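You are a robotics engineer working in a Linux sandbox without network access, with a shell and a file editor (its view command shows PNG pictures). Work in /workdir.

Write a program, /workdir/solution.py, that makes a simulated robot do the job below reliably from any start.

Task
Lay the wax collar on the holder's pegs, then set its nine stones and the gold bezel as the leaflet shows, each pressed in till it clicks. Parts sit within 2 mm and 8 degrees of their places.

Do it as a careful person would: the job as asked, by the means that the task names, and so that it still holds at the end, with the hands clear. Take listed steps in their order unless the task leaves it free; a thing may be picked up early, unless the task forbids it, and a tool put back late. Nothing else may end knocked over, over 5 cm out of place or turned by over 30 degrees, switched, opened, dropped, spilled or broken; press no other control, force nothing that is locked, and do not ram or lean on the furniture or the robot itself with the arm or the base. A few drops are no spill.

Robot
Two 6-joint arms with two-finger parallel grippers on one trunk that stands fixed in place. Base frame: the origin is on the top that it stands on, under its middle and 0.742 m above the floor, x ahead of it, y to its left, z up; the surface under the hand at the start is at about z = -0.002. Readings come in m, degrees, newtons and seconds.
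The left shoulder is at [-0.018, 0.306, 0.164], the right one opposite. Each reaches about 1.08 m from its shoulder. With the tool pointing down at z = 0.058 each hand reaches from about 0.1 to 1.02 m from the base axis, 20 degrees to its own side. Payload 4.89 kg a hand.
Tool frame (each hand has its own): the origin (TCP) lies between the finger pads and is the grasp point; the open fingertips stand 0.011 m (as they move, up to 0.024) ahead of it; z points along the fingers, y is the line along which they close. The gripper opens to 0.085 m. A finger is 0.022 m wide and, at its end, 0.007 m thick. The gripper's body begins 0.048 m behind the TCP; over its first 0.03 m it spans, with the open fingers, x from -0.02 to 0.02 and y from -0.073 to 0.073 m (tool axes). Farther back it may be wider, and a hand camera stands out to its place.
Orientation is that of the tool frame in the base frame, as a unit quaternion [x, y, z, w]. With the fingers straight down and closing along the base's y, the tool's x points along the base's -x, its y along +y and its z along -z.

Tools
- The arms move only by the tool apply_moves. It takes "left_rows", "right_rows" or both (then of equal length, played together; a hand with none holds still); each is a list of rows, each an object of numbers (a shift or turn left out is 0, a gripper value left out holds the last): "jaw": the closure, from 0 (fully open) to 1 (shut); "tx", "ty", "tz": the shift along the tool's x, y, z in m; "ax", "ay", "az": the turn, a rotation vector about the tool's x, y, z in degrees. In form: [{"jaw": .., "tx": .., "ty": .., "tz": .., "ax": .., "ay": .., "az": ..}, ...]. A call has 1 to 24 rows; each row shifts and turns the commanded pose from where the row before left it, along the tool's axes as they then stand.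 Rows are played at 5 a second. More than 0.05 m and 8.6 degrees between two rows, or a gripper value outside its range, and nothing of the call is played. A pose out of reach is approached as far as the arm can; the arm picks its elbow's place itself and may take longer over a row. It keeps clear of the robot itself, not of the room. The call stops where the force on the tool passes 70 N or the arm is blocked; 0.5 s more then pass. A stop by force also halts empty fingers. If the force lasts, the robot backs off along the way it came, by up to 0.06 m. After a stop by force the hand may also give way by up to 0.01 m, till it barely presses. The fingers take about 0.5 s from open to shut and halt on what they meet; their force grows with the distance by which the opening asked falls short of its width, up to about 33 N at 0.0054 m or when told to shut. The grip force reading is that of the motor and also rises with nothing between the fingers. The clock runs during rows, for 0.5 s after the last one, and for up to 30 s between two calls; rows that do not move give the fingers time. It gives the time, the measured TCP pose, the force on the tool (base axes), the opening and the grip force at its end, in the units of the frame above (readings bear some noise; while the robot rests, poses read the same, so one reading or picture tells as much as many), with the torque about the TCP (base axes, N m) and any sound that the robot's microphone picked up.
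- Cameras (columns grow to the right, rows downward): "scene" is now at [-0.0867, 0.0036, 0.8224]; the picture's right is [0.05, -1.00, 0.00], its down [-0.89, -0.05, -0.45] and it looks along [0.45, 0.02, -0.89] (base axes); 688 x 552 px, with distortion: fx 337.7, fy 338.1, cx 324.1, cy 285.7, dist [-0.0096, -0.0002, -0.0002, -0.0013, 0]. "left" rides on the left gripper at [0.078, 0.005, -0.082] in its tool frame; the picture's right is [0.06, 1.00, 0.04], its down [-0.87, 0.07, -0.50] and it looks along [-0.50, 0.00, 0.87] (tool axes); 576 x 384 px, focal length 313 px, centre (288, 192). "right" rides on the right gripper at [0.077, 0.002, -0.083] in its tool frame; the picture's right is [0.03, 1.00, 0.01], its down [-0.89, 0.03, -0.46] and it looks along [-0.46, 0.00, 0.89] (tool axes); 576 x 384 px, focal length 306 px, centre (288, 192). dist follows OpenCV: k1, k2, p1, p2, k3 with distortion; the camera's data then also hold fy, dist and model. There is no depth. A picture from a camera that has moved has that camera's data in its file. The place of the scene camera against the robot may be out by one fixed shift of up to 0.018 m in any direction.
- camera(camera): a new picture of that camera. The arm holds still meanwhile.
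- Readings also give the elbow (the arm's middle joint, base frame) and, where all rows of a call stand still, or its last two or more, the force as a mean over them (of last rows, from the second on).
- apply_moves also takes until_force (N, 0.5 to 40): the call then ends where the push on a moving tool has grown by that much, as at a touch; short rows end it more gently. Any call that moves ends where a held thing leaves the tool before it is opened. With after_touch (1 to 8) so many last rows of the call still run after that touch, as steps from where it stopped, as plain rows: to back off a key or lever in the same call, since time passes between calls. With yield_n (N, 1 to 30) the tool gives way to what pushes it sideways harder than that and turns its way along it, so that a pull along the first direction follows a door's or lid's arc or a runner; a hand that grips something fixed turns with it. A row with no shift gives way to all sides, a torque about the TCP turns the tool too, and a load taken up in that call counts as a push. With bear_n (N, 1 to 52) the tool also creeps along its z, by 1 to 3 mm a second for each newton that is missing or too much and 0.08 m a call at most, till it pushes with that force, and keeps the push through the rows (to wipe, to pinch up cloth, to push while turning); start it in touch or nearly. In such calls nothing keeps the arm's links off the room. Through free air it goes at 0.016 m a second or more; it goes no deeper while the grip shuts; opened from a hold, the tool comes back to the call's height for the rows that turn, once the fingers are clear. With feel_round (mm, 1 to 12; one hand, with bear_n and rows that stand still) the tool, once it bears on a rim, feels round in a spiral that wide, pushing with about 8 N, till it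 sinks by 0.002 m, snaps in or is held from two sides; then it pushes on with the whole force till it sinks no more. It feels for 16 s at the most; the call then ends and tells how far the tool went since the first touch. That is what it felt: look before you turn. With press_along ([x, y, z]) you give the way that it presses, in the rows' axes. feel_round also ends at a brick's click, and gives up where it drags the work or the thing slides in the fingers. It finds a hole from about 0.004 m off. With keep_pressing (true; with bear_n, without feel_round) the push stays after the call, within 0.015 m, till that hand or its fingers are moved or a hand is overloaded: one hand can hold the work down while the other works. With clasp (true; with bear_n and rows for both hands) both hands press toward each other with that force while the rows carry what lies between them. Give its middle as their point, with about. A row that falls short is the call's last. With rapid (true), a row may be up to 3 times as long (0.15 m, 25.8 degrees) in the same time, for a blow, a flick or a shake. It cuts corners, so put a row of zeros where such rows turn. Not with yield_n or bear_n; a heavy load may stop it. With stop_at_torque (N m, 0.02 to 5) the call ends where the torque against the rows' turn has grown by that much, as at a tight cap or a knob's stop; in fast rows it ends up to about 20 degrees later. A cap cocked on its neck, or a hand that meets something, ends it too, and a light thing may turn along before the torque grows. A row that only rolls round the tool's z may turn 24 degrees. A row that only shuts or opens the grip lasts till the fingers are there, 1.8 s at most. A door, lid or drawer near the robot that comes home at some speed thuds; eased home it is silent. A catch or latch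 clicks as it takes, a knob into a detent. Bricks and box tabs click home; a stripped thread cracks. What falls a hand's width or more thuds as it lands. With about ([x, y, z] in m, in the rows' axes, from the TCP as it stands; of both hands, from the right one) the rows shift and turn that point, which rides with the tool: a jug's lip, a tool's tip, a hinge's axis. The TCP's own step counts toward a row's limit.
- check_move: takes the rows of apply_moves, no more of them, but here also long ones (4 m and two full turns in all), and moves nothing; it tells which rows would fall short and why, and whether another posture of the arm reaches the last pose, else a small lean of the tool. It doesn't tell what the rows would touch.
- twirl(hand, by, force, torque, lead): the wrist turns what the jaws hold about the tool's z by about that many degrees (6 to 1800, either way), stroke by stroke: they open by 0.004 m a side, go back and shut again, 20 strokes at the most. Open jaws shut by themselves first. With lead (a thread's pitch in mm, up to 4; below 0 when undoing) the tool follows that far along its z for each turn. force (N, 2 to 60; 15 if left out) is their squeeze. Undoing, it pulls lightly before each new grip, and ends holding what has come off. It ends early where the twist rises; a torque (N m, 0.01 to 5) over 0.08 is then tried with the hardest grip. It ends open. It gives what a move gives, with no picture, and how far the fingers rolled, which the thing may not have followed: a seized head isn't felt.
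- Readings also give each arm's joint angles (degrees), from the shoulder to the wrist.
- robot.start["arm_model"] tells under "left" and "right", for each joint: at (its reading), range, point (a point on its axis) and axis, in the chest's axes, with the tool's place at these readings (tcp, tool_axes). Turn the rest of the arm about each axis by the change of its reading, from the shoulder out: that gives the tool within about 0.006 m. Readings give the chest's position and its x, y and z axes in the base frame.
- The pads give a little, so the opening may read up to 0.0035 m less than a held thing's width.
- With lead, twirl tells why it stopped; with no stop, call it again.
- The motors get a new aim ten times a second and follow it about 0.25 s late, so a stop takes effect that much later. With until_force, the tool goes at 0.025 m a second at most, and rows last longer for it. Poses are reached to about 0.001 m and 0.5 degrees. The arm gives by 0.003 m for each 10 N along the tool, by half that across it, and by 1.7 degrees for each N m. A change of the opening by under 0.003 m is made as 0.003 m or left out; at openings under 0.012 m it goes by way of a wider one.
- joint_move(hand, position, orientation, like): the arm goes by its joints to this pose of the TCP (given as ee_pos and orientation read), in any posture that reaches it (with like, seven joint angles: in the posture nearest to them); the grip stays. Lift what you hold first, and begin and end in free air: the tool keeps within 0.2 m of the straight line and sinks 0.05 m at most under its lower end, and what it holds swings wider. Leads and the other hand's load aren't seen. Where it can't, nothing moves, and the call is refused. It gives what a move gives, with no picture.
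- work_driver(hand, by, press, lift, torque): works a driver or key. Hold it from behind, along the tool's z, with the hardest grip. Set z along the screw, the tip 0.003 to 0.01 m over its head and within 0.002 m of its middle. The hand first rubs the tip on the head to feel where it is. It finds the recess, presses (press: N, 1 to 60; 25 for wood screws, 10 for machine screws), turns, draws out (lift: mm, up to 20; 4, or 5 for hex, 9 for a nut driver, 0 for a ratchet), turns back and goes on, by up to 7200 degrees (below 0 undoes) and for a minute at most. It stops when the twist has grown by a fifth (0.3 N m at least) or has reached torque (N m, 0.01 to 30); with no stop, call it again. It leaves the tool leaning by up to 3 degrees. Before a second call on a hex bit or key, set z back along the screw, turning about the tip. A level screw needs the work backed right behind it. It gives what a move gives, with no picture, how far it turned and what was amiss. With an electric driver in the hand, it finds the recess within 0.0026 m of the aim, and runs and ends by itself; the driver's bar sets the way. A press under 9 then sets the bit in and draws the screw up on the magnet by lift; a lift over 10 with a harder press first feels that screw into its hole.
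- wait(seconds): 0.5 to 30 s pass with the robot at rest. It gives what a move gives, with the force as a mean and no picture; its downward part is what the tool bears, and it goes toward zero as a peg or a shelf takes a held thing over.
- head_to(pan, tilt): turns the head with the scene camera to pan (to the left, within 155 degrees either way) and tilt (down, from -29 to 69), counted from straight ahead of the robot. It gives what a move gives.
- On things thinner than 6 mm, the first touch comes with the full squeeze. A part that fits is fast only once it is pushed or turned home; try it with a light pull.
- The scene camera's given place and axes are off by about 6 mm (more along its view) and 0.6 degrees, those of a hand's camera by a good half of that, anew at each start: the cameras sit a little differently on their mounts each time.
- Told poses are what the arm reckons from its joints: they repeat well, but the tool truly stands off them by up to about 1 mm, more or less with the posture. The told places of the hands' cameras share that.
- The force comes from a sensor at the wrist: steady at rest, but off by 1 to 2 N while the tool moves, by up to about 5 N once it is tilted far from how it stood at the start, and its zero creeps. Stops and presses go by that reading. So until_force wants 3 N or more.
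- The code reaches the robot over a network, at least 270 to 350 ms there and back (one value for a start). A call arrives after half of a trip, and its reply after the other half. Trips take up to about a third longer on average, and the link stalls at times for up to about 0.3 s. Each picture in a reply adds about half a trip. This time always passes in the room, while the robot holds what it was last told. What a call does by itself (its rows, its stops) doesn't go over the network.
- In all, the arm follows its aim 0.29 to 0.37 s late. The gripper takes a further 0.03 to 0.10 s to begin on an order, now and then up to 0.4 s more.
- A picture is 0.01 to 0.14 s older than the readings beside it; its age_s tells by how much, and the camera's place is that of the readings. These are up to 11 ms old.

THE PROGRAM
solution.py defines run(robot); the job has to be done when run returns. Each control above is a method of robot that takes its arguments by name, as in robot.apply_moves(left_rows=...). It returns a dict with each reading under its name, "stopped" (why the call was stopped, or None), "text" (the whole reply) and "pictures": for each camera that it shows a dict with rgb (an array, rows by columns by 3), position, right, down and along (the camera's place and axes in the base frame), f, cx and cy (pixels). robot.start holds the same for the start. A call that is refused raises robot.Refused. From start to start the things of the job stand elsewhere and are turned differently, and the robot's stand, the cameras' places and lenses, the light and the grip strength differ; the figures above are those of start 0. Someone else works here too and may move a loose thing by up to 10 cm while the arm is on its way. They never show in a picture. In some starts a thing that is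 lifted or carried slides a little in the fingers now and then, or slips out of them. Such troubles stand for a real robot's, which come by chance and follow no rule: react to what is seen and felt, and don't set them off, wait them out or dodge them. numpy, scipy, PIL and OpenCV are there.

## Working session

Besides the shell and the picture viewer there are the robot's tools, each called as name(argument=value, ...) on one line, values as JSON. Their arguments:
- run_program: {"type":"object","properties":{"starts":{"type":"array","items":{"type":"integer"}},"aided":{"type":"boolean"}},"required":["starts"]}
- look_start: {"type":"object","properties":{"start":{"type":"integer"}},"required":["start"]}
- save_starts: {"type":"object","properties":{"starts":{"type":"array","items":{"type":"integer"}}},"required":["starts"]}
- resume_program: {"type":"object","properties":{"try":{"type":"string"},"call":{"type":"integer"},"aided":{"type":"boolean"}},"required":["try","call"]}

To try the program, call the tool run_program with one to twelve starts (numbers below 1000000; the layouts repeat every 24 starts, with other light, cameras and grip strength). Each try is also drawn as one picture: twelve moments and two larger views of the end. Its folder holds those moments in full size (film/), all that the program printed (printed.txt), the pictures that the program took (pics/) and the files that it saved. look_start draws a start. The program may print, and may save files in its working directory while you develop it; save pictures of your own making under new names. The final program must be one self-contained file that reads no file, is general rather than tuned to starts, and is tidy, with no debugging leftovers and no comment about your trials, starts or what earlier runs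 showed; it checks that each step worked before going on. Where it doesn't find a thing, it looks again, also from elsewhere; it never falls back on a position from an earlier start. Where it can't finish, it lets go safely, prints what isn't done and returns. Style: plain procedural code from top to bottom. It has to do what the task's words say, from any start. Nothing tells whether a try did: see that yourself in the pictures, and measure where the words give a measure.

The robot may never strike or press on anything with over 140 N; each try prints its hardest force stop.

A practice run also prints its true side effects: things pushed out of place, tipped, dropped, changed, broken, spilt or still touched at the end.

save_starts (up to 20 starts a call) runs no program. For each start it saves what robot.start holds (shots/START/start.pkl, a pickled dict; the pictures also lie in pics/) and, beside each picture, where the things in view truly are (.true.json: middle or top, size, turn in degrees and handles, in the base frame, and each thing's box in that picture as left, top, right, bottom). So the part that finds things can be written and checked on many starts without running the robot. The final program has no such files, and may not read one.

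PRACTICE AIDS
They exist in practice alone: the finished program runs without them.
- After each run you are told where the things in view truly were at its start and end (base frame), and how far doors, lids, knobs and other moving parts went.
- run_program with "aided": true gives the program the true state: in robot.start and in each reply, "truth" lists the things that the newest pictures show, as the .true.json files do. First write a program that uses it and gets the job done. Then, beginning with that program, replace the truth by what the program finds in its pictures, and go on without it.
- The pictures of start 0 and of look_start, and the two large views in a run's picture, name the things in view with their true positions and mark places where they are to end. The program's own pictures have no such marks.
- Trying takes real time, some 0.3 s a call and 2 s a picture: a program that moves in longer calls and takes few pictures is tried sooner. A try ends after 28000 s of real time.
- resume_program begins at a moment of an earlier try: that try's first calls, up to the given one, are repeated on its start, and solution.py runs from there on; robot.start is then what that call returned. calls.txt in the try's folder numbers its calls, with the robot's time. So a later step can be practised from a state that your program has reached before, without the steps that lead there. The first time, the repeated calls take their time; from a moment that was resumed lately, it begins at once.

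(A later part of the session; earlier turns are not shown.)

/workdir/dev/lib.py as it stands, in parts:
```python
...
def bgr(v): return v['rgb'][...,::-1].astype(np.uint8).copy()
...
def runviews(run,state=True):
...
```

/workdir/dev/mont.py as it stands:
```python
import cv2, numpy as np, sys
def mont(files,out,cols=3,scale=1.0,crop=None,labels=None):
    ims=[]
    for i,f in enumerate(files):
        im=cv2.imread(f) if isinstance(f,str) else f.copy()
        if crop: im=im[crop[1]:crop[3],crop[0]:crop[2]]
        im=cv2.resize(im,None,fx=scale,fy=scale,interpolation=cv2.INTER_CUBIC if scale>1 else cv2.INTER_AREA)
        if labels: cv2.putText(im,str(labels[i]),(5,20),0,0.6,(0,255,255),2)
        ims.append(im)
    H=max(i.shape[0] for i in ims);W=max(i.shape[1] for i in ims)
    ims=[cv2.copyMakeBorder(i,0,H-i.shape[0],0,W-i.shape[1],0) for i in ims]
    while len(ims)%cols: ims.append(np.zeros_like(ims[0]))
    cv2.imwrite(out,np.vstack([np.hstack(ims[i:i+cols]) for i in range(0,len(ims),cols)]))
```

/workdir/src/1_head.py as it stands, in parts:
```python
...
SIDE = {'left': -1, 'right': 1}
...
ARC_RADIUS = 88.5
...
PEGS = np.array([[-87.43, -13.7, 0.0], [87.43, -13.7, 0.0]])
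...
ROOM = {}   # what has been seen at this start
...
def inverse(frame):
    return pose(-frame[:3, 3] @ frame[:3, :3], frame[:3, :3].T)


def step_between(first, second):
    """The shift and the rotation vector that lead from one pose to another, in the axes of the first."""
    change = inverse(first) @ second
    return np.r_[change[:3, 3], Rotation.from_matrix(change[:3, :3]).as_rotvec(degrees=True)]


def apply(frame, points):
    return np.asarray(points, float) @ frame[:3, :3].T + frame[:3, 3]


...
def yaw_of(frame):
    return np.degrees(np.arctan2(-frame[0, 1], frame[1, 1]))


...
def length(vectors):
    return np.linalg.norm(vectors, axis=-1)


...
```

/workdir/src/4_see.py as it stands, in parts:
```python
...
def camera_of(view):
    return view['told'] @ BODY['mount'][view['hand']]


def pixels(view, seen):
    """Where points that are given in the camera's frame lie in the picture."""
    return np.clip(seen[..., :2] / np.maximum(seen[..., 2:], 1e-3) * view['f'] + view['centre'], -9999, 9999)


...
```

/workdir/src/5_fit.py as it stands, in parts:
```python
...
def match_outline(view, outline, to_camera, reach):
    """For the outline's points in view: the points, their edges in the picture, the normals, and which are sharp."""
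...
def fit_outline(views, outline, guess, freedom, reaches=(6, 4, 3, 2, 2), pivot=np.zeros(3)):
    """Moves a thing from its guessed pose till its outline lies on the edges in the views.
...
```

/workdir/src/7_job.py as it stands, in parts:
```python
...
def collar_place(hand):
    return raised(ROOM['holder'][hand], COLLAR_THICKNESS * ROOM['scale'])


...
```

```bash
cd /workdir/src && cat 5_fit.py 6_look.py
```

```text
# ---------------------------------------------------------------- fitting outlines to pictures
#
# An outline function gives, for an eye in the thing's own frame, pieces of the thing's outline:
# points, their tangents, points that show the thing's colour, and how much mere shading counts.

def polygon_edges(corners, spacing, ends=0.04):
    """Points along an anticlockwise line through corners, with their tangents and outward normals."""
    points, tangents = [], []
    for start, end in zip(corners, corners[1:]):
        count = max(1, round(length(end - start) / spacing))
        shares = ends + (1 - 2 * ends) * (np.arange(count) + 0.5) / count
        points.append(start + shares[:, None] * (end - start))
        tangents.append(np.tile(unit(end - start), (count, 1)))
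    return np.vstack(points), np.vstack(tangents), np.cross(np.vstack(tangents), UP)


def bed_edges():
    arc = radial(np.linspace(-BED_ANGLE, BED_ANGLE, 60))
    return polygon_edges(np.vstack([BED_OUTER * arc, BED_INNER * arc[::-1], BED_OUTER * arc[:1]]), 5)


def board_edges():
    corners = BOARD_MIDDLE + BOARD_HALF * np.array([(-1, -1), (1, -1), (1, 1), (-1, 1), (-1, -1)])
    return polygon_edges(np.c_[corners, np.full(5, -BED_HEIGHT)], 7)


def collar_edges():
    angles = np.linspace(-COLLAR_ANGLE + 1, COLLAR_ANGLE - 1, 75)
    width = collar_half_width(angles)[:, None]
    lines = [(ARC_RADIUS + width) * radial(angles), ((ARC_RADIUS - width) * radial(angles))[::-1]]
    lines += [peg + EYELET_RADIUS * radial(np.linspace(62, 298, 17) - 10 * np.sign(peg[0])) for peg in PEGS]
    return [np.vstack(column) for column in zip(*(polygon_edges(line, 5) for line in lines))]


BED_EDGES, BOARD_EDGES, COLLAR_EDGES = bed_edges(), board_edges(), collar_edges()


def holder_outline(eye):
    points, tangents, normals = BED_EDGES
    slant = ((eye - points) * normals).sum(axis=1) / eye[2]
    sharp = (slant < 0) | (slant > 0.2)
    bed = (points[sharp], tangents[sharp], points, 1.0)
    points, tangents, normals = BOARD_EDGES
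    slant, steep = unit(np.c_[((eye - points) * normals).sum(axis=1), eye[2] - points[:, 2]]).T[..., None]
    drop = np.where(slant > 0, BOARD_HEIGHT - BOARD_ROUNDING, BOARD_ROUNDING) + BOARD_ROUNDING * slant
    return [bed, (points + BOARD_ROUNDING * (steep - 1) * normals - drop * UP, tangents, points - 6 * normals, 0.15)]


def collar_outline(eye):
    points, tangents, normals = COLLAR_EDGES
    facing = ((eye - points) * normals).sum(axis=1, keepdims=True) > 0
    return [(points - facing * COLLAR_THICKNESS * UP, tangents, points - 2 * normals, 0.15)]


def part_corners(name):
    """Points whose hull is the part."""
    part = PARTS[name]
    ring = radial(np.arange(0, 360, 9))
    if part['repeat'] == 90:
        ring = np.array([(x * a, y * b, 0) for x in (1, -1) for y in (1, -1) for a, b in ((1, 0.8), (0.8, 1))])
    ring = ring * (*part['half'], 0)
    return np.vstack([ring] + [ring * np.cos(rise) + (part['wall'] + part['dome'] * np.sin(rise)) * UP
                               for rise in (0, 0.4, 0.8, 1.2)])


def part_outline(name):
    """The outline function of a part."""
    def outline(eye):
        along = unit(corners.mean(axis=0) - eye)
        right = np.linalg.svd(along[None])[2][1]
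        flat = (corners - eye) @ np.c_[right, np.cross(right, along)] / ((corners - eye) @ along)[:, None]
        hull = cv2.convexHull(flat.astype(np.float32), returnPoints=False)[:, 0]
        hull = np.r_[hull, hull[0]]
        way = np.r_[0, np.cumsum(length(np.diff(flat[hull], axis=0)))]
        points, ahead = (np.stack([np.interp((np.arange(48) + start) / 48 * way[-1], way, axis)
                                   for axis in corners[hull].T], axis=1) for start in (0.5, 0.55))
        return [(points, unit(ahead - points), inner, 0.4)]

    corners = part_corners(name)
    inner = corners * (0.6, 0.6, 1) if PARTS[name]['dome'] else corners[40:80] * (0.91, 0.91, 0.9)
    return outline


def find_edges(view, places, normals, own, shading, reach):
    """Along each outward normal, where the thing's own colour gives way to another, and how sharply."""
    offsets = np.arange(-reach - 2, reach + 2.1, 0.5)
    lines = places[:, None] + offsets[:, None] * normals[:, None]
    aside = (normals @ [[0, 1], [-1, 0]])[:, None]
    profiles = np.mean([sample(view['rgb'], lines + k * aside) for k in (-1.5, -0.5, 0.5, 1.5)], axis=0)
    unshaded = profiles @ (np.eye(3) - (1 - shading) * np.outer(own, own))
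    slopes = 2 * length(ndimage.gaussian_filter1d(unshaded, 1.5, axis=1, order=1, mode='nearest'))
    foreign = length(unit(profiles + 3) - own)
    best = (slopes[:, 4:-4] * np.clip(foreign[:, 8:] - foreign[:, :-8] + 0.06, 0.02, 0.4)).argmax(axis=1) + 4
    for _ in range(2):
        best = np.clip(best + np.argmax([slopes[np.arange(len(best)), best + k] for k in (-1, 0, 1)], axis=0) - 1, 4, len(offsets) - 5)
    before, peak, after = (slopes[np.arange(len(best)), best + k] for k in (-1, 0, 1))
    shift = np.clip(0.25 * (before - after) / np.minimum(before - 2 * peak + after, -1e-9), -0.5, 0.5)
    return offsets[best] + shift, np.where(peak >= np.maximum(before, after), peak, 0)


def match_outline(view, outline, to_camera, reach):
    """For the outline's points in view: the points, their edges in the picture, the normals, and which are sharp."""
    matches = []
    for points, tangents, inner, shading in outline(np.linalg.inv(to_camera)[:3, 3]):
        places, ahead, inner = (pixels(view, apply(to_camera, p)) for p in (points, points + 0.1 * tangents, inner))
        normals = unit(ahead - places) @ [[0, 1], [-1, 0]]
        colours = unit(np.vstack([sample(view['rgb'], inner)[sample(view['free'], inner) > 0.99], np.ones(3)]))
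        own = unit(np.median(colours[np.ptp(colours, axis=1) >= np.median(np.ptp(colours, axis=1))], axis=0))
        offsets, strengths = find_edges(view, places, normals, own, shading, reach)
        seen = np.minimum(*(sample(view['free'], places + k * normals) for k in (-2, 2))) > 0.99
        matches.append([column[seen] for column in
                        (points, places + offsets[:, None] * normals, normals, strengths > 1.0)])
    return [np.concatenate(column) for column in zip(*matches)]


def fit_outline(views, outline, guess, freedom, reaches=(6, 4, 3, 2, 2), pivot=np.zeros(3)):
    """Moves a thing from its guessed pose till its outline lies on the edges in the views.

    freedom holds the spread allowed to its shift (3) and its turn about pivot (3), and may go on with
    that of the scale (1) and of the camera's place on its mount (6). Each picture may also be off by
    a part of a pixel. The result's 'match' is the share of the outline that lies on an edge.
    """
    def moved(x):
        return guess @ pose(pivot) @ step_pose(x) @ pose(-pivot)

    def to_camera(k, x):
        size = np.diag([ROOM['scale'] + x[6]] * 3 + [1])
        return inverse(camera_of(views[k]) @ step_pose(x[7:])) @ moved(x) @ size

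    def misses(x):
        return np.concatenate([((pixels(views[k], apply(to_camera(k, x), points)) + x[13 + 2 * k:15 + 2 * k] - edges)
                                * normals).sum(axis=1) for k, (points, edges, normals, _) in enumerate(matches)])

    spread = np.r_[freedom, np.zeros(13 - len(freedom)), np.full(2 * len(views), 0.4)]
    basis = np.diag(spread)[spread > 0]
    amounts = np.zeros(len(basis))
    for reach in reaches:
        x = amounts @ basis
        matches = [match_outline(view, outline, to_camera(k, x), reach) for k, view in enumerate(views)]
        sharp = np.concatenate([match[3] for match in matches])
        before = left = misses(x)
        slopes = np.stack([(misses(x + 0.001 * row) - before) / 0.001 for row in basis], axis=1)
        for softness in (reach, reach / 2, reach / 4, reach / 5):
            weighted = slopes.T * 3 * sharp / (1 + (left / softness) ** 2)
            change = np.linalg.solve(weighted @ slopes + np.eye(len(basis)), -weighted @ before - amounts)
            left = before + slopes @ change
        amounts = amounts + change
    x = amounts @ basis
    return dict(pose=moved(x), scale=ROOM['scale'] + x[6], mount=step_pose(x[7:]),
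                match=(sharp * np.exp(-left ** 2)).sum() / max(len(left), 12 * len(views)))


# ---------------------------------------------------------------- looking for things

def take_view(hand):
    picture = BODY['robot'].camera(camera=hand)['pictures'][hand]
    view = view_of(hand, picture, tool_now(hand), opening_now(hand), tool_now(OTHER[hand]))
    BODY['camera'][hand] = inverse(view['tool']) @ camera_of(view)
    return view


def use_hand(hand):
    if not park(OTHER[hand]):
        raise RuntimeError(f'the {OTHER[hand]} arm cannot be taken out of the way')
    BODY['working'] = hand


def look_at(hand, point, distance, yaw, pitch):
    """A view of a point, taken as nearly as there is room for from this distance and way; None if there is none."""
    use_hand(hand)
    if opening_now(hand) > 3:
        open_to(hand, 0)
    changes = [(more, turned, leaned) for more in (0, 35, 80, 150) for turned in range(-180, 180, 20)
               for leaned in (0, -15, 15, -30, 30)]
    tries = 0
    for more, turned, leaned in sorted(changes, key=lambda change: np.abs(change) @ (1, 1, 4)):
        sight = apply(BODY['camera'][hand], np.linspace(0, distance + more, 8)[:, None] * (0, -0.2, 1))
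        axes = pointing_down(yaw + turned, pitch + leaned)
        goal = pose(point - axes @ sight[-1], axes)
        if goal[2, 3] > ROOM['table'] + 60 and fits(hand, goal, 0, [sight[:-2]]):
            if travel(hand, goal):
                return take_view(hand)
            tries += 1
            if tries > 12:
                break
    return None


def sweep(count):
    """Views of the whole table by both hands. They are taken from other places each time."""
    views = []
    for hand in (BODY['working'], OTHER[BODY['working']]):
        use_hand(hand)
        open_to(hand, 0 if count % 2 else FULL_OPENING)
        for x, y, z, pitch in ((340, 150, 260, 3), (420, 350, 340, 8), (340, 330, 250, 35), (290, 130, 250, 38)):
            axes = pointing_down(SIDE[hand] * (0, 35, -35)[count % 3], pitch)
            goals = [pose((x, -SIDE[hand] * (y - inward), z), axes) for inward in (0, 40, 80, 130)]
            if any(fits(hand, goal, opening_now(hand)) and travel(hand, goal) for goal in goals):
                views.append(take_view(hand))
    return views


def survey():
    """Finds the leaflet, the holder and the collar roughly, and maps the rest. Gives the views and the collar."""
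    views = []
    for count in range(3):
        views += sweep(count)
        for hand in SIDE:
            BODY['gains'][hand] = white_balance([view for view in views if view['hand'] == hand])
        if find_leaflet(views):
            holder, collar = spot_holder(views), spot_collar(views)
            if holder is not None and collar is not None:
                ROOM['holder'] = {hand: holder for hand in SIDE}
                map_clutter(views, collar)
                return views, collar
    raise RuntimeError('the leaflet, the holder or the collar is nowhere to be seen')


def measure_holder(hand):
    """Measures the holder as this hand knows it, and with it its size and how the hand's camera truly sits."""
    views = []
    for offset in (0, 30, -30):
        holder = ROOM['holder'][hand]
        for along, distance, yaw, pitch in ((-70, 175, -80, 35), (70, 170, -80, -5), (0, 200, -60, 42),
                                            (0, 270, 0, -12), (-70, 170, 80, -5), (70, 175, 80, 35)):
            view = look_at(hand, apply(holder, (along, -55, 0)), distance, yaw_of(holder) + 90 + yaw + offset, pitch)
            views += [view] if view else []
        if len(views) < 5:
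            continue
        fit = fit_outline(views, holder_outline, holder, (8, 8, 8, 0, 0, 4, 0.04, 2, 2, 6, 0.4, 0.4, 0.4),
                          (16, 14, 12, 10, 8, 6, 4, 3, 2, 2, 2))
        if fit['match'] > 0.75:
            BODY['mount'][hand] = BODY['mount'][hand] @ fit['mount']
            ROOM['holder'][hand], ROOM['scale'] = fit['pose'], fit['scale']
            ROOM['table'] = fit['pose'][2, 3] - (BED_HEIGHT + BOARD_HEIGHT) * fit['scale']
            return views
    raise RuntimeError('the holder could not be measured')


def locate_collar(hand, rough):
    """The collar's pose from two close views of where it was; None if they don't show it well."""
    middle = apply(rough, (0, -55, 0))
    yaw = wrapped(yaw_of(rough) - yaw_of(tool_now(hand)), 180) + yaw_of(tool_now(hand))
    views = list(filter(None, (look_at(hand, middle, 200, yaw + turned, -3) for turned in (-70, 70))))
    if not views:
        return None
    guesses = [rough, spot_collar(views, rough[2, 3] - ROOM['table'])]
    results = [fit_outline(views, collar_outline, guess, (8, 8, 8, 6, 6, 5), (12, 10, 8, 6, 4, 3, 2, 2),
                           np.array([0, -65, 0])) for guess in guesses if guess is not None]
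    best = max(results, key=lambda fit: fit['match'])
    return best['pose'] if best['match'] > 0.6 else None


def resting_level(points):
    """These points, set to about the height of a stone's middle that lies there."""
    points = points * (1, 1, 0) + ROOM['table'] * UP
    tops = np.array([BOARD_HEIGHT, BOARD_HEIGHT + BED_HEIGHT + COLLAR_THICKNESS]) * ROOM['scale']
    ground = np.max([top * (holder_distance(points + (top - 1) * UP) < 0) for top in tops], axis=0)
    return points + (np.maximum(ground, 2.5) + 5)[..., None] * UP


def note_sightings(views, names, points):
    """Adds to the places where loose parts seem to lie."""
    points = resting_level(points)
    for name in names:
        for score, place in spot_parts(views, name, points)[:6]:
            if all(length((place - known)[:2]) > 9 for known in ROOM['ruled out'][name]):
                ROOM['sightings'][name] = [sighting for sighting in ROOM['sightings'][name]
                                           if length((place - sighting[1])[:2]) > 12] + [(score, place)]


def patch_round(place, radius):
    steps = np.arange(-radius, radius, 1.0)
    return np.dstack(np.meshgrid(steps, steps, [0.0], indexing='ij')) + place


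def middle_of(name):
    return PARTS[name]['wall'] * 0.6 * ROOM['scale'] * UP


def fit_part(views, name, place):
    """The best fit of a part that lies about here, whether upright, on its side or upside down."""
    def fit(yaw, tilt, leeway):
        guess = pose(place, turn(z=yaw) @ turn(y=tilt)) @ pose(-middle_of(name))
        return fit_outline(views, outline, guess, (3, 3, 4, leeway, leeway, 30 * bool(repeat)), (8, 6, 4, 3, 2, 2),
                           middle_of(name))

    repeat, outline = PARTS[name]['repeat'], part_outline(name)
    upright = max((fit(yaw, 0, 0) for yaw in range(0, repeat or 1, 30)), key=lambda result: result['match'])
    tipped = max((fit(yaw, tilt, 25) for tilt, turns in ((25, 90), (90, 45))
                  for yaw in range(0, 360, turns)), key=lambda result: result['match'])
    return tipped if tipped['match'] > upright['match'] + 0.08 and 9 < tilt_of(tipped['pose']) < 150 else upright


def hand_for(place):
    """The hand that has the most room to take something there; the working one if it has enough."""
    def room(hand):
        counts = [sum(fits(hand, pose(place, pointing_down(yaw, pitch)) @ pose((0, 0, -24)), 20, room=-10)
                      for yaw in range(0, 360, 30)) for pitch in (0, -20, 20)]
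        return min(counts[0], 9), sum(counts) * (counts[0] < 9), hand == BODY['working']

    return max(SIDE, key=room)


def check_sighting(name, place):
    """Looks closely at a place. Gives the hand, the part's pose and the view from above, or None."""
    hand = hand_for(place)
    above = look_at(hand, place, 170, yaw_of(tool_now(hand)), 15)
    if above is None:
        return None
    spots = [spot for _, spot in spot_parts([above], name, resting_level(patch_round(place, 70)))
             if length((spot - place)[:2]) < 30
             and all(length((spot - known)[:2]) > 9 for known in ROOM['ruled out'][name])]
    if not spots:
        wider = look_at(hand, place, 280, yaw_of(above['tool']) + 90, 15)
        note_sightings([above, wider or above], [name], patch_round(place, 190))
        return None
    views = [above]
    for turned, pitch in ((0, -25), (90, -20), (180, -20)):
        view = look_at(hand, spots[0], 165, yaw_of(above['tool']) + turned, pitch)
        views += [view] if view else []
        fit = fit_part(views, name, spots[0])
        if not 0.4 < fit['match'] < 0.7:
            break
    if fit['match'] < 0.55:
        ROOM['ruled out'][name].append(spots[0])
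        note_sightings(views[-1:], [name], patch_round(place, 140))
        return None
    return hand, fit['pose'], above


def find_part(name):
    """Checks the likeliest places for a loose part, and searches the table anew when there is none left."""
    for count, least in enumerate((0.3, 0.22, 0.15, 0.12)):
        if count:
            views = sweep(count)
            for view in views:
                note_sightings([view], [name], MAP)
            note_sightings(views, [name], MAP)
        for _ in range(6):
            ROOM['sightings'][name].sort(key=lambda sighting: sighting[0])
            if ROOM['sightings'][name] and ROOM['sightings'][name][-1][0] > least:
                found = check_sighting(name, ROOM['sightings'][name].pop()[1])
                if found:
                    return found
    return None
```

```bash
cd /workdir/dev && python dig.py -a 027_start10 027_start22; grep -n "locate_collar" ../runs/027_start10/trace.txt | cut -c1-260 | head -40; cat wrap.py; cat traced.txt | tr '\n' ' '; cat lib.py
```

```text
== /workdir/runs/027_start10
33 measure_ l .92 s1.07 329.2 132.0 28.7 y-94.7
52 measure_ r .91 s1.06 328.8 131.9 28.8 y-94.6
75 lay_coll < locr .85 .85 taker .90 h0.0 light locr .84 .84 taker .88 h-0.4 light carryr .96 h0.6 locr .82 .82 taker .89 h-2.1 light carryr .91 h-1.4 locr .82 .82 taker .90 h-1.9 light carryr .93 h2.3 locr .81 .81 taker .92 h-1.3 light carryr .93 h0.0 locr .81 .81 taker .91 h-1.8 light carryr .59 h-0.8 locr .80 .80 taker .95 h-2.0 light carryr .93 h-0.2 locr .81 .81 taker .92 h-1.8 light carryr .92 h-0.8 locr .81 .81 taker .94 h-1.7 light carryr .92 h-0.7 locr .82 .82 taker .92 h-1.4 light carryr .23 locr .82 .82 taker .90 h-2.1 light carryr .97 h1.1 locr .83 .83 taker .90 h-2.5 light carryr .89 h0.4
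== /workdir/runs/027_start22
33 measure_ l .92 s1.02 389.7 -41.0 22.2 y-83.3
52 measure_ r .89 s1.02 389.9 -40.5 22.7 y-83.3
75 lay_coll < locr .84 .84 taker .89 h0.1 light carryr .92 h-0.5 locr .85 .85 taker .90 h-1.9 light carryr .92 h0.3 locr .84 .84 taker .90 h-2.5 light carryr .91 h-1.2 locr .85 .85 taker .91 h-2.2 light carryr .92 h-0.8 locr .85 .85 taker .90 h-2.2 light carryr .92 h-0.4 locr .85 .85 taker .91 h-1.7 light carryr .93 h-0.8 locr .85 .85 taker .91 h-1.6 light carryr .91 h0.0 locr .84 .84 taker .92 h-2.4 light carryr .91 h-0.9 locr .85 .85 taker .90 h-2.2 light carryr .93 h-1.3 locr .86 .86 taker .89 h-2.2 light carryr .92 h0.3 locr .85 .84 taker .93 h-1.9 light carryr .91 h-0.4 locr .85 .85 taker .90 h-1.8 light carryr .92 h-0.9
57:  75  locate_collar(right <290.7 395.3 12.0 y-105.0 t0.0>) -> <295.7 387.1 16.5 y-102.0 t0.6>
80:  94  locate_collar(right <320.1 387.6 16.4 y-102.0 t0.6>) -> <318.9 387.8 16.6 y-102.2 t0.7>
108: 117  locate_collar(right <329.2 132.0 32.9 y-94.7 t0.0>) -> <328.3 132.1 33.5 y-95.0 t1.6>
136: 141  locate_collar(right <329.0 132.4 31.3 y-94.6 t0.0>) -> <328.1 131.8 33.1 y-94.5 t1.1>
168: 170  locate_collar(right <328.6 131.8 32.9 y-94.6 t0.0>) -> <328.4 131.3 33.1 y-94.6 t1.2>
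202: 201  locate_collar(right <328.7 132.2 32.9 y-94.5 t0.0>) -> <327.6 131.8 33.0 y-94.4 t1.2>
232: 228  locate_collar(right <329.6 132.4 32.1 y-94.3 t0.0>) -> <326.8 131.9 41.6 y-95.4 t5.9>
260: 253  locate_collar(right <329.0 132.2 32.8 y-94.3 t0.0>) -> <328.2 131.9 33.1 y-94.2 t1.2>
288: 278  locate_collar(right <329.1 132.0 32.3 y-94.6 t0.0>) -> <328.1 131.9 33.0 y-94.6 t1.2>
316: 303  locate_collar(right <329.1 132.8 31.8 y-94.2 t0.0>) -> <327.8 131.8 33.1 y-94.4 t1.3>
341: 326  locate_collar(right <326.8 132.2 32.9 y-94.5 t0.0>) -> <338.8 128.0 41.9 y-101.5 t5.6>
371: 353  locate_collar(right <329.4 131.8 32.9 y-94.6 t0.0>) -> <327.9 132.3 33.1 y-94.8 t1.5>

# ======== development wrapper
import pickle as _pickle, traceback as _tb, time as _time
_run = run
class _Proxy:
    def __init__(s, r): s.r = r; s.Refused = r.Refused; s.start = r.start; s.log = [('start', {}, s.strip(r.start))]
    def strip(s, rep):
        rep = dict(rep); rep['pictures'] = {k: {a: b for a, b in p.items() if a != 'rgb'} for k, p in rep.get('pictures', {}).items()}; return rep
    def __getattr__(s, name):
        def call(**kw):
            try: rep = getattr(s.r, name)(**kw)
            except s.Refused as e:
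                s.log.append((name, kw, 'refused: %s' % e)); print('REFUSED', name, str(e)[:150]); raise
            s.log.append((name, kw, s.strip(rep))); return rep
        return call
_T = []
def _short(v):
    if isinstance(v, np.ndarray):
        if v.shape == (4, 4): return '<%.1f %.1f %.1f y%.1f t%.1f>' % (*v[:3, 3], yaw_of(v), min(tilt_of(v), 180 - tilt_of(v)))
        return str(v.round(2).tolist()) if v.size < 14 else '[..]'
    if isinstance(v, dict): return 'view' if 'rgb' in v else '{' + ' '.join('%s:%s' % (k, _short(x)) for k, x in v.items() if k != 'mount' or abs(x - np.eye(4)).max() > 0) + '}'
    if isinstance(v, (list, tuple)): return '(' + ' '.join(map(_short, v)) + ')' if len(v) < 7 else '(%d)' % len(v)
    if isinstance(v, (float, np.floating)): return '%.2f' % v
    return getattr(v, '__name__', str(v))
_depth = [0]
def _trace(name):
    f = globals().get(name)
    if f is None: return
    def g(*a, **k):
        if name == 'fit_outline' and _T and 'fit_part(' in _T[-1] and '->' not in _T[-1]: return f(*a, **k)
        i = len(_T); rb = BODY.get('robot')
        _T.append('%4d %s%s(%s)' % (len(rb.log) if rb else 0, ' ' * _depth[0], name, ' '.join([_short(x) for x in (a[:3] if name == 'fit_outline' else a[:2] if name == 'travel' else a)] + ['%s=%s' % (q, _short(x)) for q, x in k.items() if q != 'pivot']))); _depth[0] += 1
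        try: r = f(*a, **k)
        finally: _depth[0] -= 1
        _T[i] += ' -> ' + _short(r)
        if a and isinstance(a[0], str) and a[0] in SIDE and name in _MOVES:
            h = a[0]; R = BODY['reading']
            _T[i] += ' | %s F%s op%.1f g%.1f %s %s' % (_short(tool_now(h)), R[h + '_ft_force'], opening_now(h), R[h + '_gripper_force'], R.get('heard') or '', (R['stopped'] or '')[27:75])
        return r
    globals()[name] = g
_MOVES = ('travel', 'glide', 'open_to', 'feel_for_seat', 'push')
for _n in _MOVES + TRACED: _trace(_n)
def run(robot):
    p = _Proxy(robot); t = _time.process_time()
    try: _run(p)
    except Exception: print(_tb.format_exc()[-900:])
    _pickle.dump(p.log, open('log.pkl', 'wb')); open('trace.txt', 'w').write('\n'.join(_T) + '\n')
    _pickle.dump(({k: v for k, v in ROOM.items()}, {k: v for k, v in BODY.items() if k != 'robot'}), open('state.pkl', 'wb'))
    print('calls', len(p.log), 'pictures', sum(l[0] == 'camera' for l in p.log), 'snaps', sum(isinstance(l[2], dict) and 'snap' in str(l[2].get('heard')) for l in p.log), 'clock', BODY['reading']['clock'], 'cpu %.0f' % (_time.process_time() - t))
find_leaflet spot_holder spot_collar measure_holder locate_collar look_at sweep fit_part check_sighting carry_collar take_collar lay_collar grip_lightly lower_until_touch take_part grip_as_seen put_in_seat press_home put_down set_part fit_outline spot_parts import pickle,time,glob,sys,os,json
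for _f in sorted(glob.glob('/workdir/src/[0-9]_*.py')): exec(compile(open(_f).read(),_f,'exec'))
np.set_printoptions(suppress=True,linewidth=220,precision=2)
sys.path.insert(0,'/workdir/dev')
from mont import mont
def tl(st,c): return pose(np.array(st[c+'_ee_pos'])*1e3,Rotation.from_quat(st[c+'_orientation']).as_matrix())
def reset():
    BODY.clear();ROOM.clear()
    BODY.update({'mount':{h:np.eye(4) for h in SIDE},'gains':{}});ROOM.update(table=-4.,scale=1.03)
def oldviews(run):
    V=[]
    for tag,c,r,st in pickle.load(open(f'/workdir/runs/{run}/log.pkl','rb')):
        if tag=='start' or c=='scene': continue
        v=view_of(c,r['pictures'][c],tl(st,c),st[c+'_opening']*1e3,tl(st,OTHER[c]));v['tag']=tag;v['truth']=r.get('truth');V.append(v)
    return V
def runname(s): return f'006_start{s}' if s<12 else f'007_start{s}'
def survey_of(s):
    reset();V=oldviews(runname(s))[:8]
    for h in SIDE: BODY['gains'][h]=white_balance([v for v in V if v['hand']==h])
    return V
def truths(s):
    T={}
    for tag,c,r,st in pickle.load(open(f'/workdir/runs/{runname(s)}/log.pkl','rb')):
        for t in r.get('truth',[]): T[t['name']+str(t['centre'])]=t
    return list(T.values())
def bgr(v): return v['rgb'][...,::-1].astype(np.uint8).copy()
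def cell(p): return tuple(((np.array(p)[:2]-MAP[0,0,:2])/MAP_CELL).round().astype(int)[::-1].tolist())
def runlog(run):
    """the logged calls of a run, with their pictures put back"""
    d=glob.glob(f'/workdir/runs/{run}')[0];L=pickle.load(open(d+'/log.pkl','rb'))
    files=sorted((f for f in glob.glob(d+'/pics/*.png') if not os.path.basename(f).startswith('000')),key=lambda f:int(os.path.basename(f).split('_')[0]))
    for l,f in zip([l for l in L if l[0]=='camera'],files):
        assert l[1]['camera'] in f
        l[2]['pictures'][l[1]['camera']]['rgb']=cv2.imread(f)[...,::-1].copy()
    return L
def runviews(run,state=True):
    reset();L=runlog(run);V=[];st=L[0][2]
    if state:
        r,b=pickle.load(open(glob.glob(f'/workdir/runs/{run}')[0]+'/state.pkl','rb'));ROOM.update(r);BODY.update(b)
    for i,(n,kw,r) in enumerate(L):
        if n=='apply_moves' and isinstance(r,dict): st=r
        if n=='camera':
            c=kw['camera'];v=view_of(c,r['pictures'][c],tl(st,c),st[c+'_opening']*1e3,tl(st,OTHER[c]));v['n']=i;v['truth']=r.get('truth');V.append(v)
    return V
def overlay(v,outline,P,half=45,z=6,reach=2):
    tc=inverse(camera_of(v))@P@np.diag([ROOM['scale']]*3+[1])
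    pts,edges,nn,sharp=match_outline(v,outline,tc,reach);p=pixels(v,apply(tc,pts))
    c=project(v,apply(P,(0,0,5))).round().astype(int)-half
    im=cv2.warpAffine(bgr(v),np.array([[z,0,-z*c[0]],[0,z,-z*c[1]]],float),(2*half*z,)*2,flags=cv2.INTER_CUBIC)
    for a,e,s in zip(p,edges,sharp):
        cv2.circle(im,tuple(((a-c)*z).round().astype(int).tolist()),2,(0,255,255),-1);cv2.circle(im,tuple(((e-c)*z).round().astype(int).tolist()),2,(0,255,0) if s else (0,0,255),-1)
    return im
def state(run):
    reset();r,b=pickle.load(open(glob.glob(f'/workdir/runs/{run}')[0]+'/state.pkl','rb'));ROOM.update(r);BODY.update(b)
def why(h,T,op=0):
    f=np.vstack(finger_boxes(op));UN=['base']*5+['shoulder']*4+['upper']*11+['elbow']*4;LN=['fore']*10+['w1']*5+['w2']*4+['w3']*3+['hand']*3+['cam']*2+['finger']*len(f)
    if arm_balls(h,T) is None: return 'unreachable',posture_of(h,T).round().tolist()
    b=np.vstack([*arm_balls(h,T),np.c_[apply(T,f),np.zeros(len(f))]]);out=['body %.0f'%body_gap(h,T,f,rest_of_body(h,tool_of(OTHER[h],PARKED)))]
    for n,d in (('wall',ROOM['wall']-b[:,1]),('leaf',leaflet_distance(b[:,:3])),('holder',holder_distance(b[:,:3],h)),('all',room_distance(b[:,:3],h))):
        d=d-b[:,3];out.append('%s %.0f %s'%(n,d.min(),(UN+LN)[d.argmin()]))
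    return ', '.join(out),posture_of(h,T).round().astype(int).tolist()
```

```bash
cd /workdir/dev && cat > g1.py <<'EOF'
from lib import *
for run in sys.argv[1:]:
    V=runviews(run)
    print(run, ROOM['scale'], ROOM['table'])
    for h in SIDE: print(h, collar_place(h)[:3,3], yaw_of(collar_place(h)))
    last=None
    for v in V:
        for t in v['truth'] or []:
            if 'collar' in t['name'] or ('holder' in t['name'] and v['n']<40):
                s=str({k:t[k] for k in t if k not in('box','name')})
                if s!=last and 'collar' in t['name']: print(v['n'],t['name'],s[:200]); last=s
    print([t for v in V for t in v['truth'] or [] if 'holder' in t['name']][0])
EOF
python g1.py 027_start10 027_start22 | cut -c1-400; grep -n "locate_collar" ../runs/027_start22/trace.txt | cut -c1-260 | head -40;  grep  "locate_collar" ../runs/027_start{2,3,7,11,15}/trace.txt | cut -c1-260
```

```text
027_start10 1.063973426195154 -0.2657616064824566
left [329.24 131.99  32.89] -94.68155659658905
right [328.78 131.9   32.93] -94.56885175671285
8 wax collar model {'centre': [0.238, 0.4, 0.016], 'size': [0.202, 0.107, 0.007], 'yaw': -102.0, 'tilt': 0, 'foot_top_z': [0.013, 0.02]}
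97 wax collar model {'centre': [0.261, 0.4, 0.016], 'size': [0.202, 0.107, 0.007], 'yaw': -102.0, 'tilt': 0, 'foot_top_z': [0.013, 0.02]}
112 wax collar model {'centre': [0.269, 0.137, 0.053], 'size': [0.202, 0.107, 0.007], 'yaw': -94.0, 'tilt': 1, 'foot_top_z': [0.048, 0.058]}
120 wax collar model {'centre': [0.27, 0.137, 0.032], 'size': [0.202, 0.107, 0.007], 'yaw': -95.0, 'tilt': 0, 'foot_top_z': [0.029, 0.036]}
136 wax collar model {'centre': [0.27, 0.136, 0.055], 'size': [0.202, 0.107, 0.007], 'yaw': -95.0, 'tilt': 2, 'foot_top_z': [0.048, 0.061]}
145 wax collar model {'centre': [0.269, 0.137, 0.032], 'size': [0.202, 0.107, 0.007], 'yaw': -95.0, 'tilt': 0, 'foot_top_z': [0.029, 0.036]}
165 wax collar model {'centre': [0.27, 0.137, 0.054], 'size': [0.202, 0.107, 0.007], 'yaw': -95.0, 'tilt': 1, 'foot_top_z': [0.049, 0.059]}
174 wax collar model {'centre': [0.27, 0.137, 0.032], 'size': [0.202, 0.107, 0.007], 'yaw': -95.0, 'tilt': 0, 'foot_top_z': [0.029, 0.036]}
196 wax collar model {'centre': [0.27, 0.137, 0.054], 'size': [0.202, 0.107, 0.007], 'yaw': -95.0, 'tilt': 1, 'foot_top_z': [0.048, 0.059]}
205 wax collar model {'centre': [0.269, 0.137, 0.032], 'size': [0.202, 0.107, 0.007], 'yaw': -95.0, 'tilt': 0, 'foot_top_z': [0.029, 0.036]}
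223 wax collar model {'centre': [0.268, 0.138, 0.053], 'size': [0.202, 0.107, 0.007], 'yaw': -95.0, 'tilt': 11, 'foot_top_z': [0.039, 0.066]}
232 wax collar model {'centre': [0.268, 0.138, 0.037], 'size': [0.202, 0.107, 0.007], 'yaw': -96.0, 'tilt': 5, 'foot_top_z': [0.026, 0.047]}
248 wax collar model {'centre': [0.269, 0.137, 0.054], 'size': [0.202, 0.107, 0.007], 'yaw': -95.0, 'tilt': 1, 'foot_top_z': [0.049, 0.058]}
257 wax collar model {'centre': [0.269, 0.137, 0.032], 'size': [0.202, 0.107, 0.007], 'yaw': -95.0, 'tilt': 0, 'foot_top_z': [0.029, 0.036]}
273 wax collar model {'centre': [0.269, 0.138, 0.053], 'size': [0.202, 0.107, 0.007], 'yaw': -95.0, 'tilt': 2, 'foot_top_z': [0.048, 0.059]}
282 wax collar model {'centre': [0.27, 0.138, 0.032], 'size': [0.202, 0.107, 0.007], 'yaw': -95.0, 'tilt': 0, 'foot_top_z': [0.029, 0.036]}
298 wax collar model {'centre': [0.269, 0.137, 0.053], 'size': [0.202, 0.107, 0.007], 'yaw': -95.0, 'tilt': 3, 'foot_top_z': [0.045, 0.062]}
307 wax collar model {'centre': [0.269, 0.137, 0.032], 'size': [0.202, 0.107, 0.007], 'yaw': -95.0, 'tilt': 0, 'foot_top_z': [0.029, 0.036]}
323 wax collar model {'centre': [0.281, 0.141, 0.037], 'size': [0.202, 0.107, 0.007], 'yaw': -102.0, 'tilt': 5, 'foot_top_z': [0.026, 0.049]}
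348 wax collar model {'centre': [0.269, 0.138, 0.054], 'size': [0.202, 0.107, 0.007], 'yaw': -95.0, 'tilt': 1, 'foot_top_z': [0.049, 0.059]}
356 wax collar model {'centre': [0.269, 0.137, 0.032], 'size': [0.202, 0.107, 0.007], 'yaw': -95.0, 'tilt': 0, 'foot_top_z': [0.029, 0.036]}
372 wax collar model {'centre': [0.27, 0.137, 0.054], 'size': [0.202, 0.107, 0.007], 'yaw': -95.0, 'tilt': 3, 'foot_top_z': [0.047, 0.06]}
57:  75  locate_collar(right <342.6 281.0 12.0 y-87.0 t0.0>) -> <339.5 283.7 12.3 y-85.7 t1.1>
90: 105  locate_collar(right <390.2 -40.0 26.2 y-83.1 t0.0>) -> <390.0 -40.2 27.0 y-83.3 t1.4>
121: 133  locate_collar(right <389.7 -40.1 26.6 y-83.2 t0.0>) -> <389.7 -40.0 27.0 y-83.2 t1.4>
156: 165  locate_collar(right <390.4 -40.0 25.4 y-83.2 t0.0>) -> <389.9 -40.3 27.0 y-83.3 t1.4>
191: 197  locate_collar(right <390.5 -40.1 25.6 y-83.4 t0.0>) -> <390.1 -40.2 26.9 y-83.4 t1.4>
222: 225  locate_collar(right <390.5 -40.0 26.0 y-83.2 t0.0>) -> <390.3 -40.5 26.9 y-83.3 t1.4>
253: 253  locate_collar(right <390.2 -40.4 25.6 y-83.5 t0.0>) -> <389.9 -40.2 27.0 y-83.2 t1.4>
287: 284  locate_collar(right <390.7 -40.5 26.6 y-83.6 t0.0>) -> <390.0 -40.3 26.9 y-83.3 t1.4>
322: 316  locate_collar(right <390.3 -40.6 26.0 y-83.4 t0.0>) -> <389.8 -40.2 27.0 y-83.3 t1.5>
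355: 346  locate_collar(right <390.5 -40.1 25.1 y-83.1 t0.0>) -> <390.0 -40.0 27.1 y-83.2 t1.4>
390: 378  locate_collar(right <389.7 -40.9 26.7 y-83.5 t0.0>) -> <389.6 -40.8 27.0 y-83.2 t1.3>
425: 410  locate_collar(right <389.9 -40.6 26.0 y-83.3 t0.0>) -> <390.0 -40.2 27.0 y-83.2 t1.4>
../runs/027_start2/trace.txt:  75  locate_collar(right <299.1 419.7 12.0 y-120.0 t0.0>) -> <306.0 414.2 16.1 y-119.6 t1.1>
../runs/027_start2/trace.txt:  96  locate_collar(right <330.7 413.7 16.0 y-119.6 t1.0>) -> <330.4 415.2 16.2 y-119.1 t0.6>
../runs/027_start2/trace.txt: 129  locate_collar(right <341.0 134.0 31.5 y-89.3 t0.0>) -> <341.3 130.9 44.1 y-93.0 t7.8>
../runs/027_start2/trace.txt: 157  locate_collar(right <341.1 134.0 31.2 y-89.4 t0.0>) -> <340.1 133.7 31.6 y-89.4 t1.0>
../runs/027_start2/trace.txt: 186  locate_collar(right <340.9 133.4 31.1 y-89.6 t0.0>) -> <340.0 134.1 31.8 y-89.5 t1.0>
../runs/027_start2/trace.txt: 213  locate_collar(right <341.0 133.7 31.1 y-89.4 t0.0>) -> <340.5 133.7 31.7 y-89.4 t1.0>
../runs/027_start3/trace.txt:  74  locate_collar(right <263.1 311.7 12.0 y111.0 t0.0>) -> <266.6 306.2 16.3 y109.9 t0.3>
../runs/027_start3/trace.txt: 102  locate_collar(right <272.0 7.9 31.5 y-87.6 t0.0>) -> <271.7 7.6 31.5 y-87.7 t0.5>
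../runs/027_start7/trace.txt:  74  locate_collar(right <337.8 361.0 12.0 y-66.0 t0.0>) -> <338.2 356.3 7.9 y-64.6 t0.2>
../runs/027_start7/trace.txt: 101  locate_collar(right <296.9 67.0 24.6 y-96.6 t0.0>) -> <296.1 66.8 24.4 y-96.8 t0.3>
../runs/027_start11/trace.txt:  75  locate_collar(right <210.3 200.1 12.0 y-96.0 t0.0>) -> <206.9 203.2 15.5 y-96.0 t0.1>
../runs/027_start11/trace.txt:  98  locate_collar(right <351.2 17.8 31.1 y-87.2 t0.0>) -> <351.1 18.7 30.6 y-86.9 t0.2>
../runs/027_start15/trace.txt:  75  locate_collar(right <236.5 160.3 12.0 y-117.0 t0.0>) -> <240.0 159.1 16.9 y-118.8 t0.3>
../runs/027_start15/trace.txt: 104  locate_collar(right <382.8 -80.2 31.9 y-85.7 t0.0>) -> <382.2 -80.3 31.8 y-85.4 t0.5>Traceback (most recent call last):
  File "/workdir/dev/g1.py", line 12, in <module>
    print([t for v in V for t in v['truth'] or [] if 'holder' in t['name']][0])
          ~~~~~~~~~~~~~~~~~~~~~~~~~~~~~~~~~~~~~~~~~~~~~~~~~~~~~~~~~~~~~~~~~^^^
IndexError: list index out of range
```

```bash
cd /workdir/dev && cat > g2.py <<'EOF'
from lib import *
def ov(v,outline,P,z=3,reach=2):
    tc=inverse(camera_of(v))@P@np.diag([ROOM['scale']]*3+[1])
    pts,edges,nn,sharp=match_outline(v,outline,tc,reach);p=pixels(v,apply(tc,pts))
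    c=(p.min(0)-12).astype(int);s=(p.max(0)+12-c).astype(int)
    im=cv2.warpAffine(bgr(v),np.array([[z,0,-z*c[0]],[0,z,-z*c[1]]],float),(int(s[0]*z),int(s[1]*z)),flags=cv2.INTER_CUBIC)
    for a,e,s in zip(p,edges,sharp):
        cv2.circle(im,tuple(((a-c)*z).round().astype(int).tolist()),2,(0,255,255),-1);cv2.circle(im,tuple(((e-c)*z).round().astype(int).tolist()),2,(255,0,255) if s else (0,0,255),-1)
    return im
V=[v for v in runviews('027_start22') if 105<=v['n']<112][:2]
print([v['n'] for v in V])
P=collar_place('right')
f=fit_outline(V,collar_outline,P,(1,1,0,0,0,1))
print(f['match'],step_between(P,f['pose']))
g=fit_outline(V,collar_outline,P,(8,8,8,6,6,5),pivot=np.array([0,-65,0]))
print(g['match'],step_between(P,g['pose']))
ims=[ov(v,collar_outline,f['pose'],4) for v in V]
H=max(i.shape[0] for i in ims)
cv2.imwrite('/workdir/view/a.png',np.hstack([np.pad(i,((0,H-i.shape[0]),(0,0),(0,0))) for i in ims]))
EOF
python g2.py
```

```text
[109]
0.6882182110564035 [-0.51 -0.38  0.    0.    0.    0.14]
0.8244586672767749 [-0.62 -0.74  0.5   1.73 -0.15 -0.06]
```

View /workdir/view/a.png

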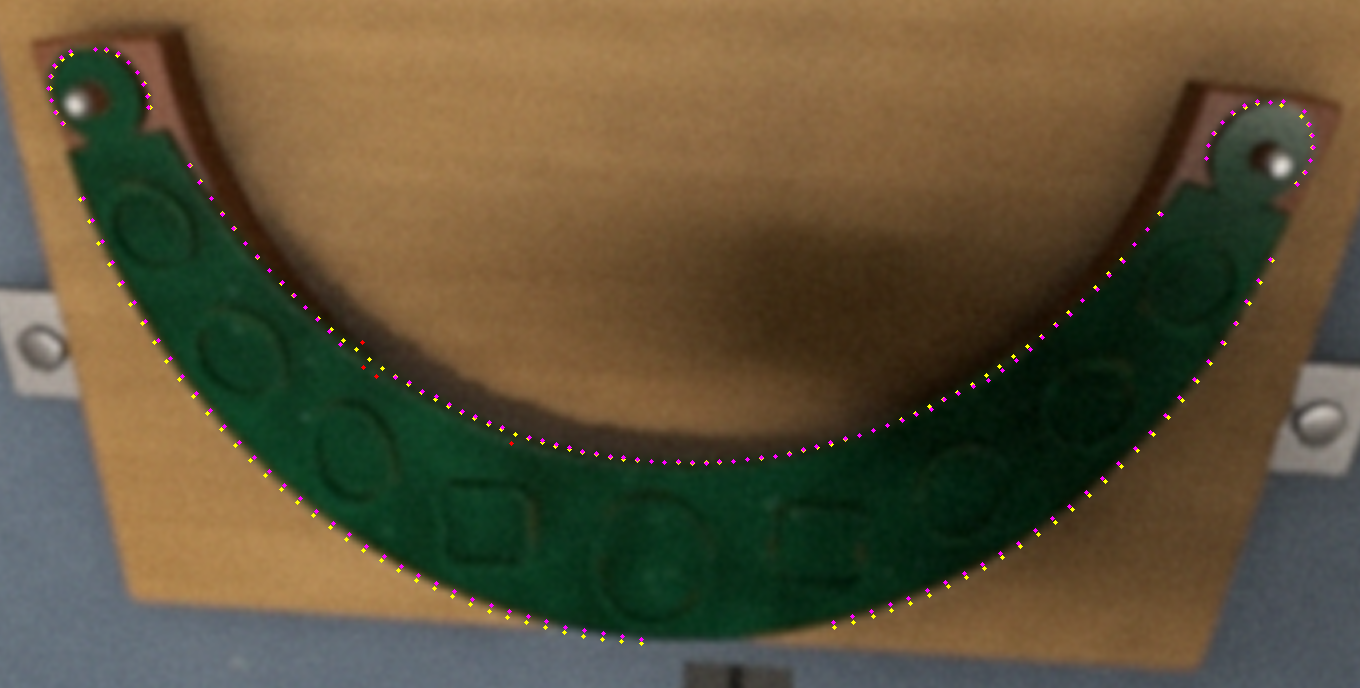

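```bash
cd /workdir/dev && grep -n "def collar_half_width" -A4 ../src/*.py; cat > g3.py <<'EOF'
from lib import *
import re
for run in ['027_start22','027_start10','027_start2','027_start3','027_start7','027_start11','027_start15','027_start0']:
    ns=[int(l.split()[0]) for l in open(f'/workdir/runs/{run}/trace.txt') if 'locate_collar' in l]
    V=[v for v in runviews(run) if v['n']>=ns[-1]][:2]
    P=collar_place(V[0]['hand'])
    f=fit_outline(V,collar_outline,P,(1,1,0,0,0,1))
    g=fit_outline(V,collar_outline,P,(8,8,8,6,6,5),pivot=np.array([0,-65,0]))
    print(run,'%.3f'%ROOM['scale'],'%.2f'%f['match'],step_between(P,f['pose']),'%.2f'%g['match'],step_between(P,g['pose']))
    for v in V:
        tc=inverse(camera_of(v))@P@np.diag([ROOM['scale']]*3+[1])
        pts,edges,nn,sharp=match_outline(v,collar_outline,tc,3);pc=apply(tc,pts);p=pixels(v,pc)
        d=((edges-p)*nn).sum(1)*pc[:,2]/310
        ang=np.degrees(np.arctan2(pts[:,0],-pts[:,1]));r=length(pts[:,:2]);eye=np.min([length(pts[:,:2]-q[:2]) for q in PEGS],0)<7.2
        row=[]
        for side in (r>ARC_RADIUS,r<ARC_RADIUS):
            row.append(np.array([np.median(d[m]) if (m:=side&~eye&sharp&(ang>a)&(ang<a+25)).any() else np.nan for a in range(-75,75,25)]))
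        print('   eye',apply(inverse(P),camera_of(v)[:3,3]).round(),'out',row[0],'in',row[1],'eyelets',np.array([np.mean(d[eye&sharp&(ang*s>0)]) for s in (-1,1)]))
EOF
python g3.py
```

```text
../src/4_see.py:179:def collar_half_width(angles):
../src/4_see.py-180-    share = (np.asarray(angles) / COLLAR_ANGLE) ** 2
../src/4_see.py-181-    return 18.3 - 11.7 * share + 2.0 * share ** 2
../src/4_see.py-182-
../src/4_see.py-183-
027_start22 1.015 0.75 [-0.16  0.26  0.    0.    0.    0.03] 0.85 [-0.3   0.1   0.36  1.44 -0.05  0.08]
   eye [ 12.  19. 190.] out [-0.21 -0.45 -0.65 -0.77 -0.67 -0.55] in [-0.57 -0.27 -0.12 -0.2  -0.57 -0.25] eyelets [-0.17  0.03]
   eye [ -34. -121.  188.] out [ 0.01 -0.23 -0.55 -0.61 -0.68 -0.72] in [-0.04  0.03  0.09  0.27  0.42 -0.05] eyelets [-0.08 -0.2 ]
027_start10 1.064 0.76 [-0.24 -0.44  0.    0.    0.    0.12] 0.83 [-0.33 -0.93  0.17  1.47 -0.41 -0.19]
   eye [   4. -104.  198.] out [-0.06  0.4   0.96  0.73  0.13 -0.46] in [-0.84 -0.53 -0.57 -0.54 -0.16 -0.28] eyelets [-0.49 -0.36]
   eye [ 28. -15. 198.] out [-0.57 -0.59 -0.6  -0.43 -0.24  0.04] in [-0.14 -0.59 -0.48 -0.75 -0.8  -0.23] eyelets [-0.26 -0.02]
027_start2 1.031 0.78 [ 0.34 -0.27  0.    0.    0.    0.06] 0.83 [ 0.21 -0.39  0.16  1.01 -0.1  -0.03]
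   eye [-25.   7. 192.] out [-0.41 -0.45 -0.44 -0.29 -0.19 -0.07] in [ 0.11 -0.59 -1.05 -1.1  -0.67 -0.62] eyelets [-0.15 -0.01]
   eye [ -20. -119.  193.] out [-0.12  0.1   0.22  0.15 -0.09 -0.23] in [-0.05 -0.22 -0.28 -0.29 -0.1  -0.52] eyelets [-0.32  0.1 ]
027_start3 1.017 0.82 [-0.38  0.22  0.    0.    0.   -0.02] 0.82 [-0.52  0.12  0.02  0.49 -0.09 -0.06]
   eye [-31. -15. 199.] out [ 0.15 -0.18 -0.5  -0.73 -0.77 -0.66] in [-0.96  0.32 -0.27 -0.32 -0.41  0.45] eyelets [0.2  0.08]
   eye [  -4. -103.  198.] out [ 0.29  0.26  0.32 -0.33 -0.54 -0.68] in [-0.24 -0.04  0.12  0.27  0.57  0.44] eyelets [ 0.01 -0.06]
027_start7 1.054 0.85 [ 0.57 -0.34  0.    0.    0.   -0.38] 0.87 [ 0.37 -0.4  -0.4   0.31  0.16 -0.39]
   eye [-17.  10. 191.] out [-0.38 -0.43 -0.47 -0.42 -0.38 -0.34] in [ 0.3   0.08 -0.46 -0.62 -0.66 -0.  ] eyelets [ 0.15 -0.25]
   eye [ -29. -113.  193.] out [-0.26 -0.07  0.14  0.17 -0.03 -0.11] in [ 0.63  0.36  0.19  0.08  0.18 -0.59] eyelets [ 0.13 -0.18]
027_start11 1.018 0.87 [-0.28 -0.19  0.    0.    0.    0.12] 0.88 [-0.46 -0.21 -0.44  0.2   0.1   0.12]
   eye [ -7.  -7. 196.] out [-0.03 -0.21 -0.4  -0.49 -0.58 -0.54] in [-0.13 -0.12 -0.18 -0.09 -0.08  0.46] eyelets [-0.02  0.1 ]
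   eye [-24. -97. 198.] out [ 0.41  0.49  0.36 -0.01 -0.57 -0.73] in [-0.09 -0.03  0.09  0.31  0.51  0.21] eyelets [-0.1   0.19]
027_start15 1.030 0.86 [-0.06  0.12  0.    0.    0.    0.16] 0.87 [ 0.11  0.06 -0.14  0.45  0.06  0.16]
   eye [  26. -122.  190.] out [-0.67 -0.64 -0.44 -0.43 -0.01  0.15] in [0.47 0.79 0.61 0.48 0.36 0.42] eyelets [0.21 0.23]
   eye [ 25.  13. 191.] out [-0.36 -0.51 -0.56 -0.55 -0.44 -0.25] in [-0.06 -0.19 -0.05 -0.1  -0.52 -0.08] eyelets [-0.14  0.22]
027_start0 1.000 0.81 [-0.2   0.17  0.    0.    0.    0.05] 0.85 [-0.1  -0.12  0.18  0.93  0.31  0.24]
   eye [-22.  10. 192.] out [ 0.06 -0.35 -0.76 -0.9  -0.98 -0.81] in [-0.24 -0.51 -0.59 -0.3  -0.09  0.39] eyelets [-0.    0.18]
   eye [ -24. -117.  192.] out [ 0.01  0.01 -0.15 -0.2  -0.33 -0.37] in [ 0.2   0.18  0.13  0.21  0.34 -0.13] eyelets [-0.05  0.14]
```

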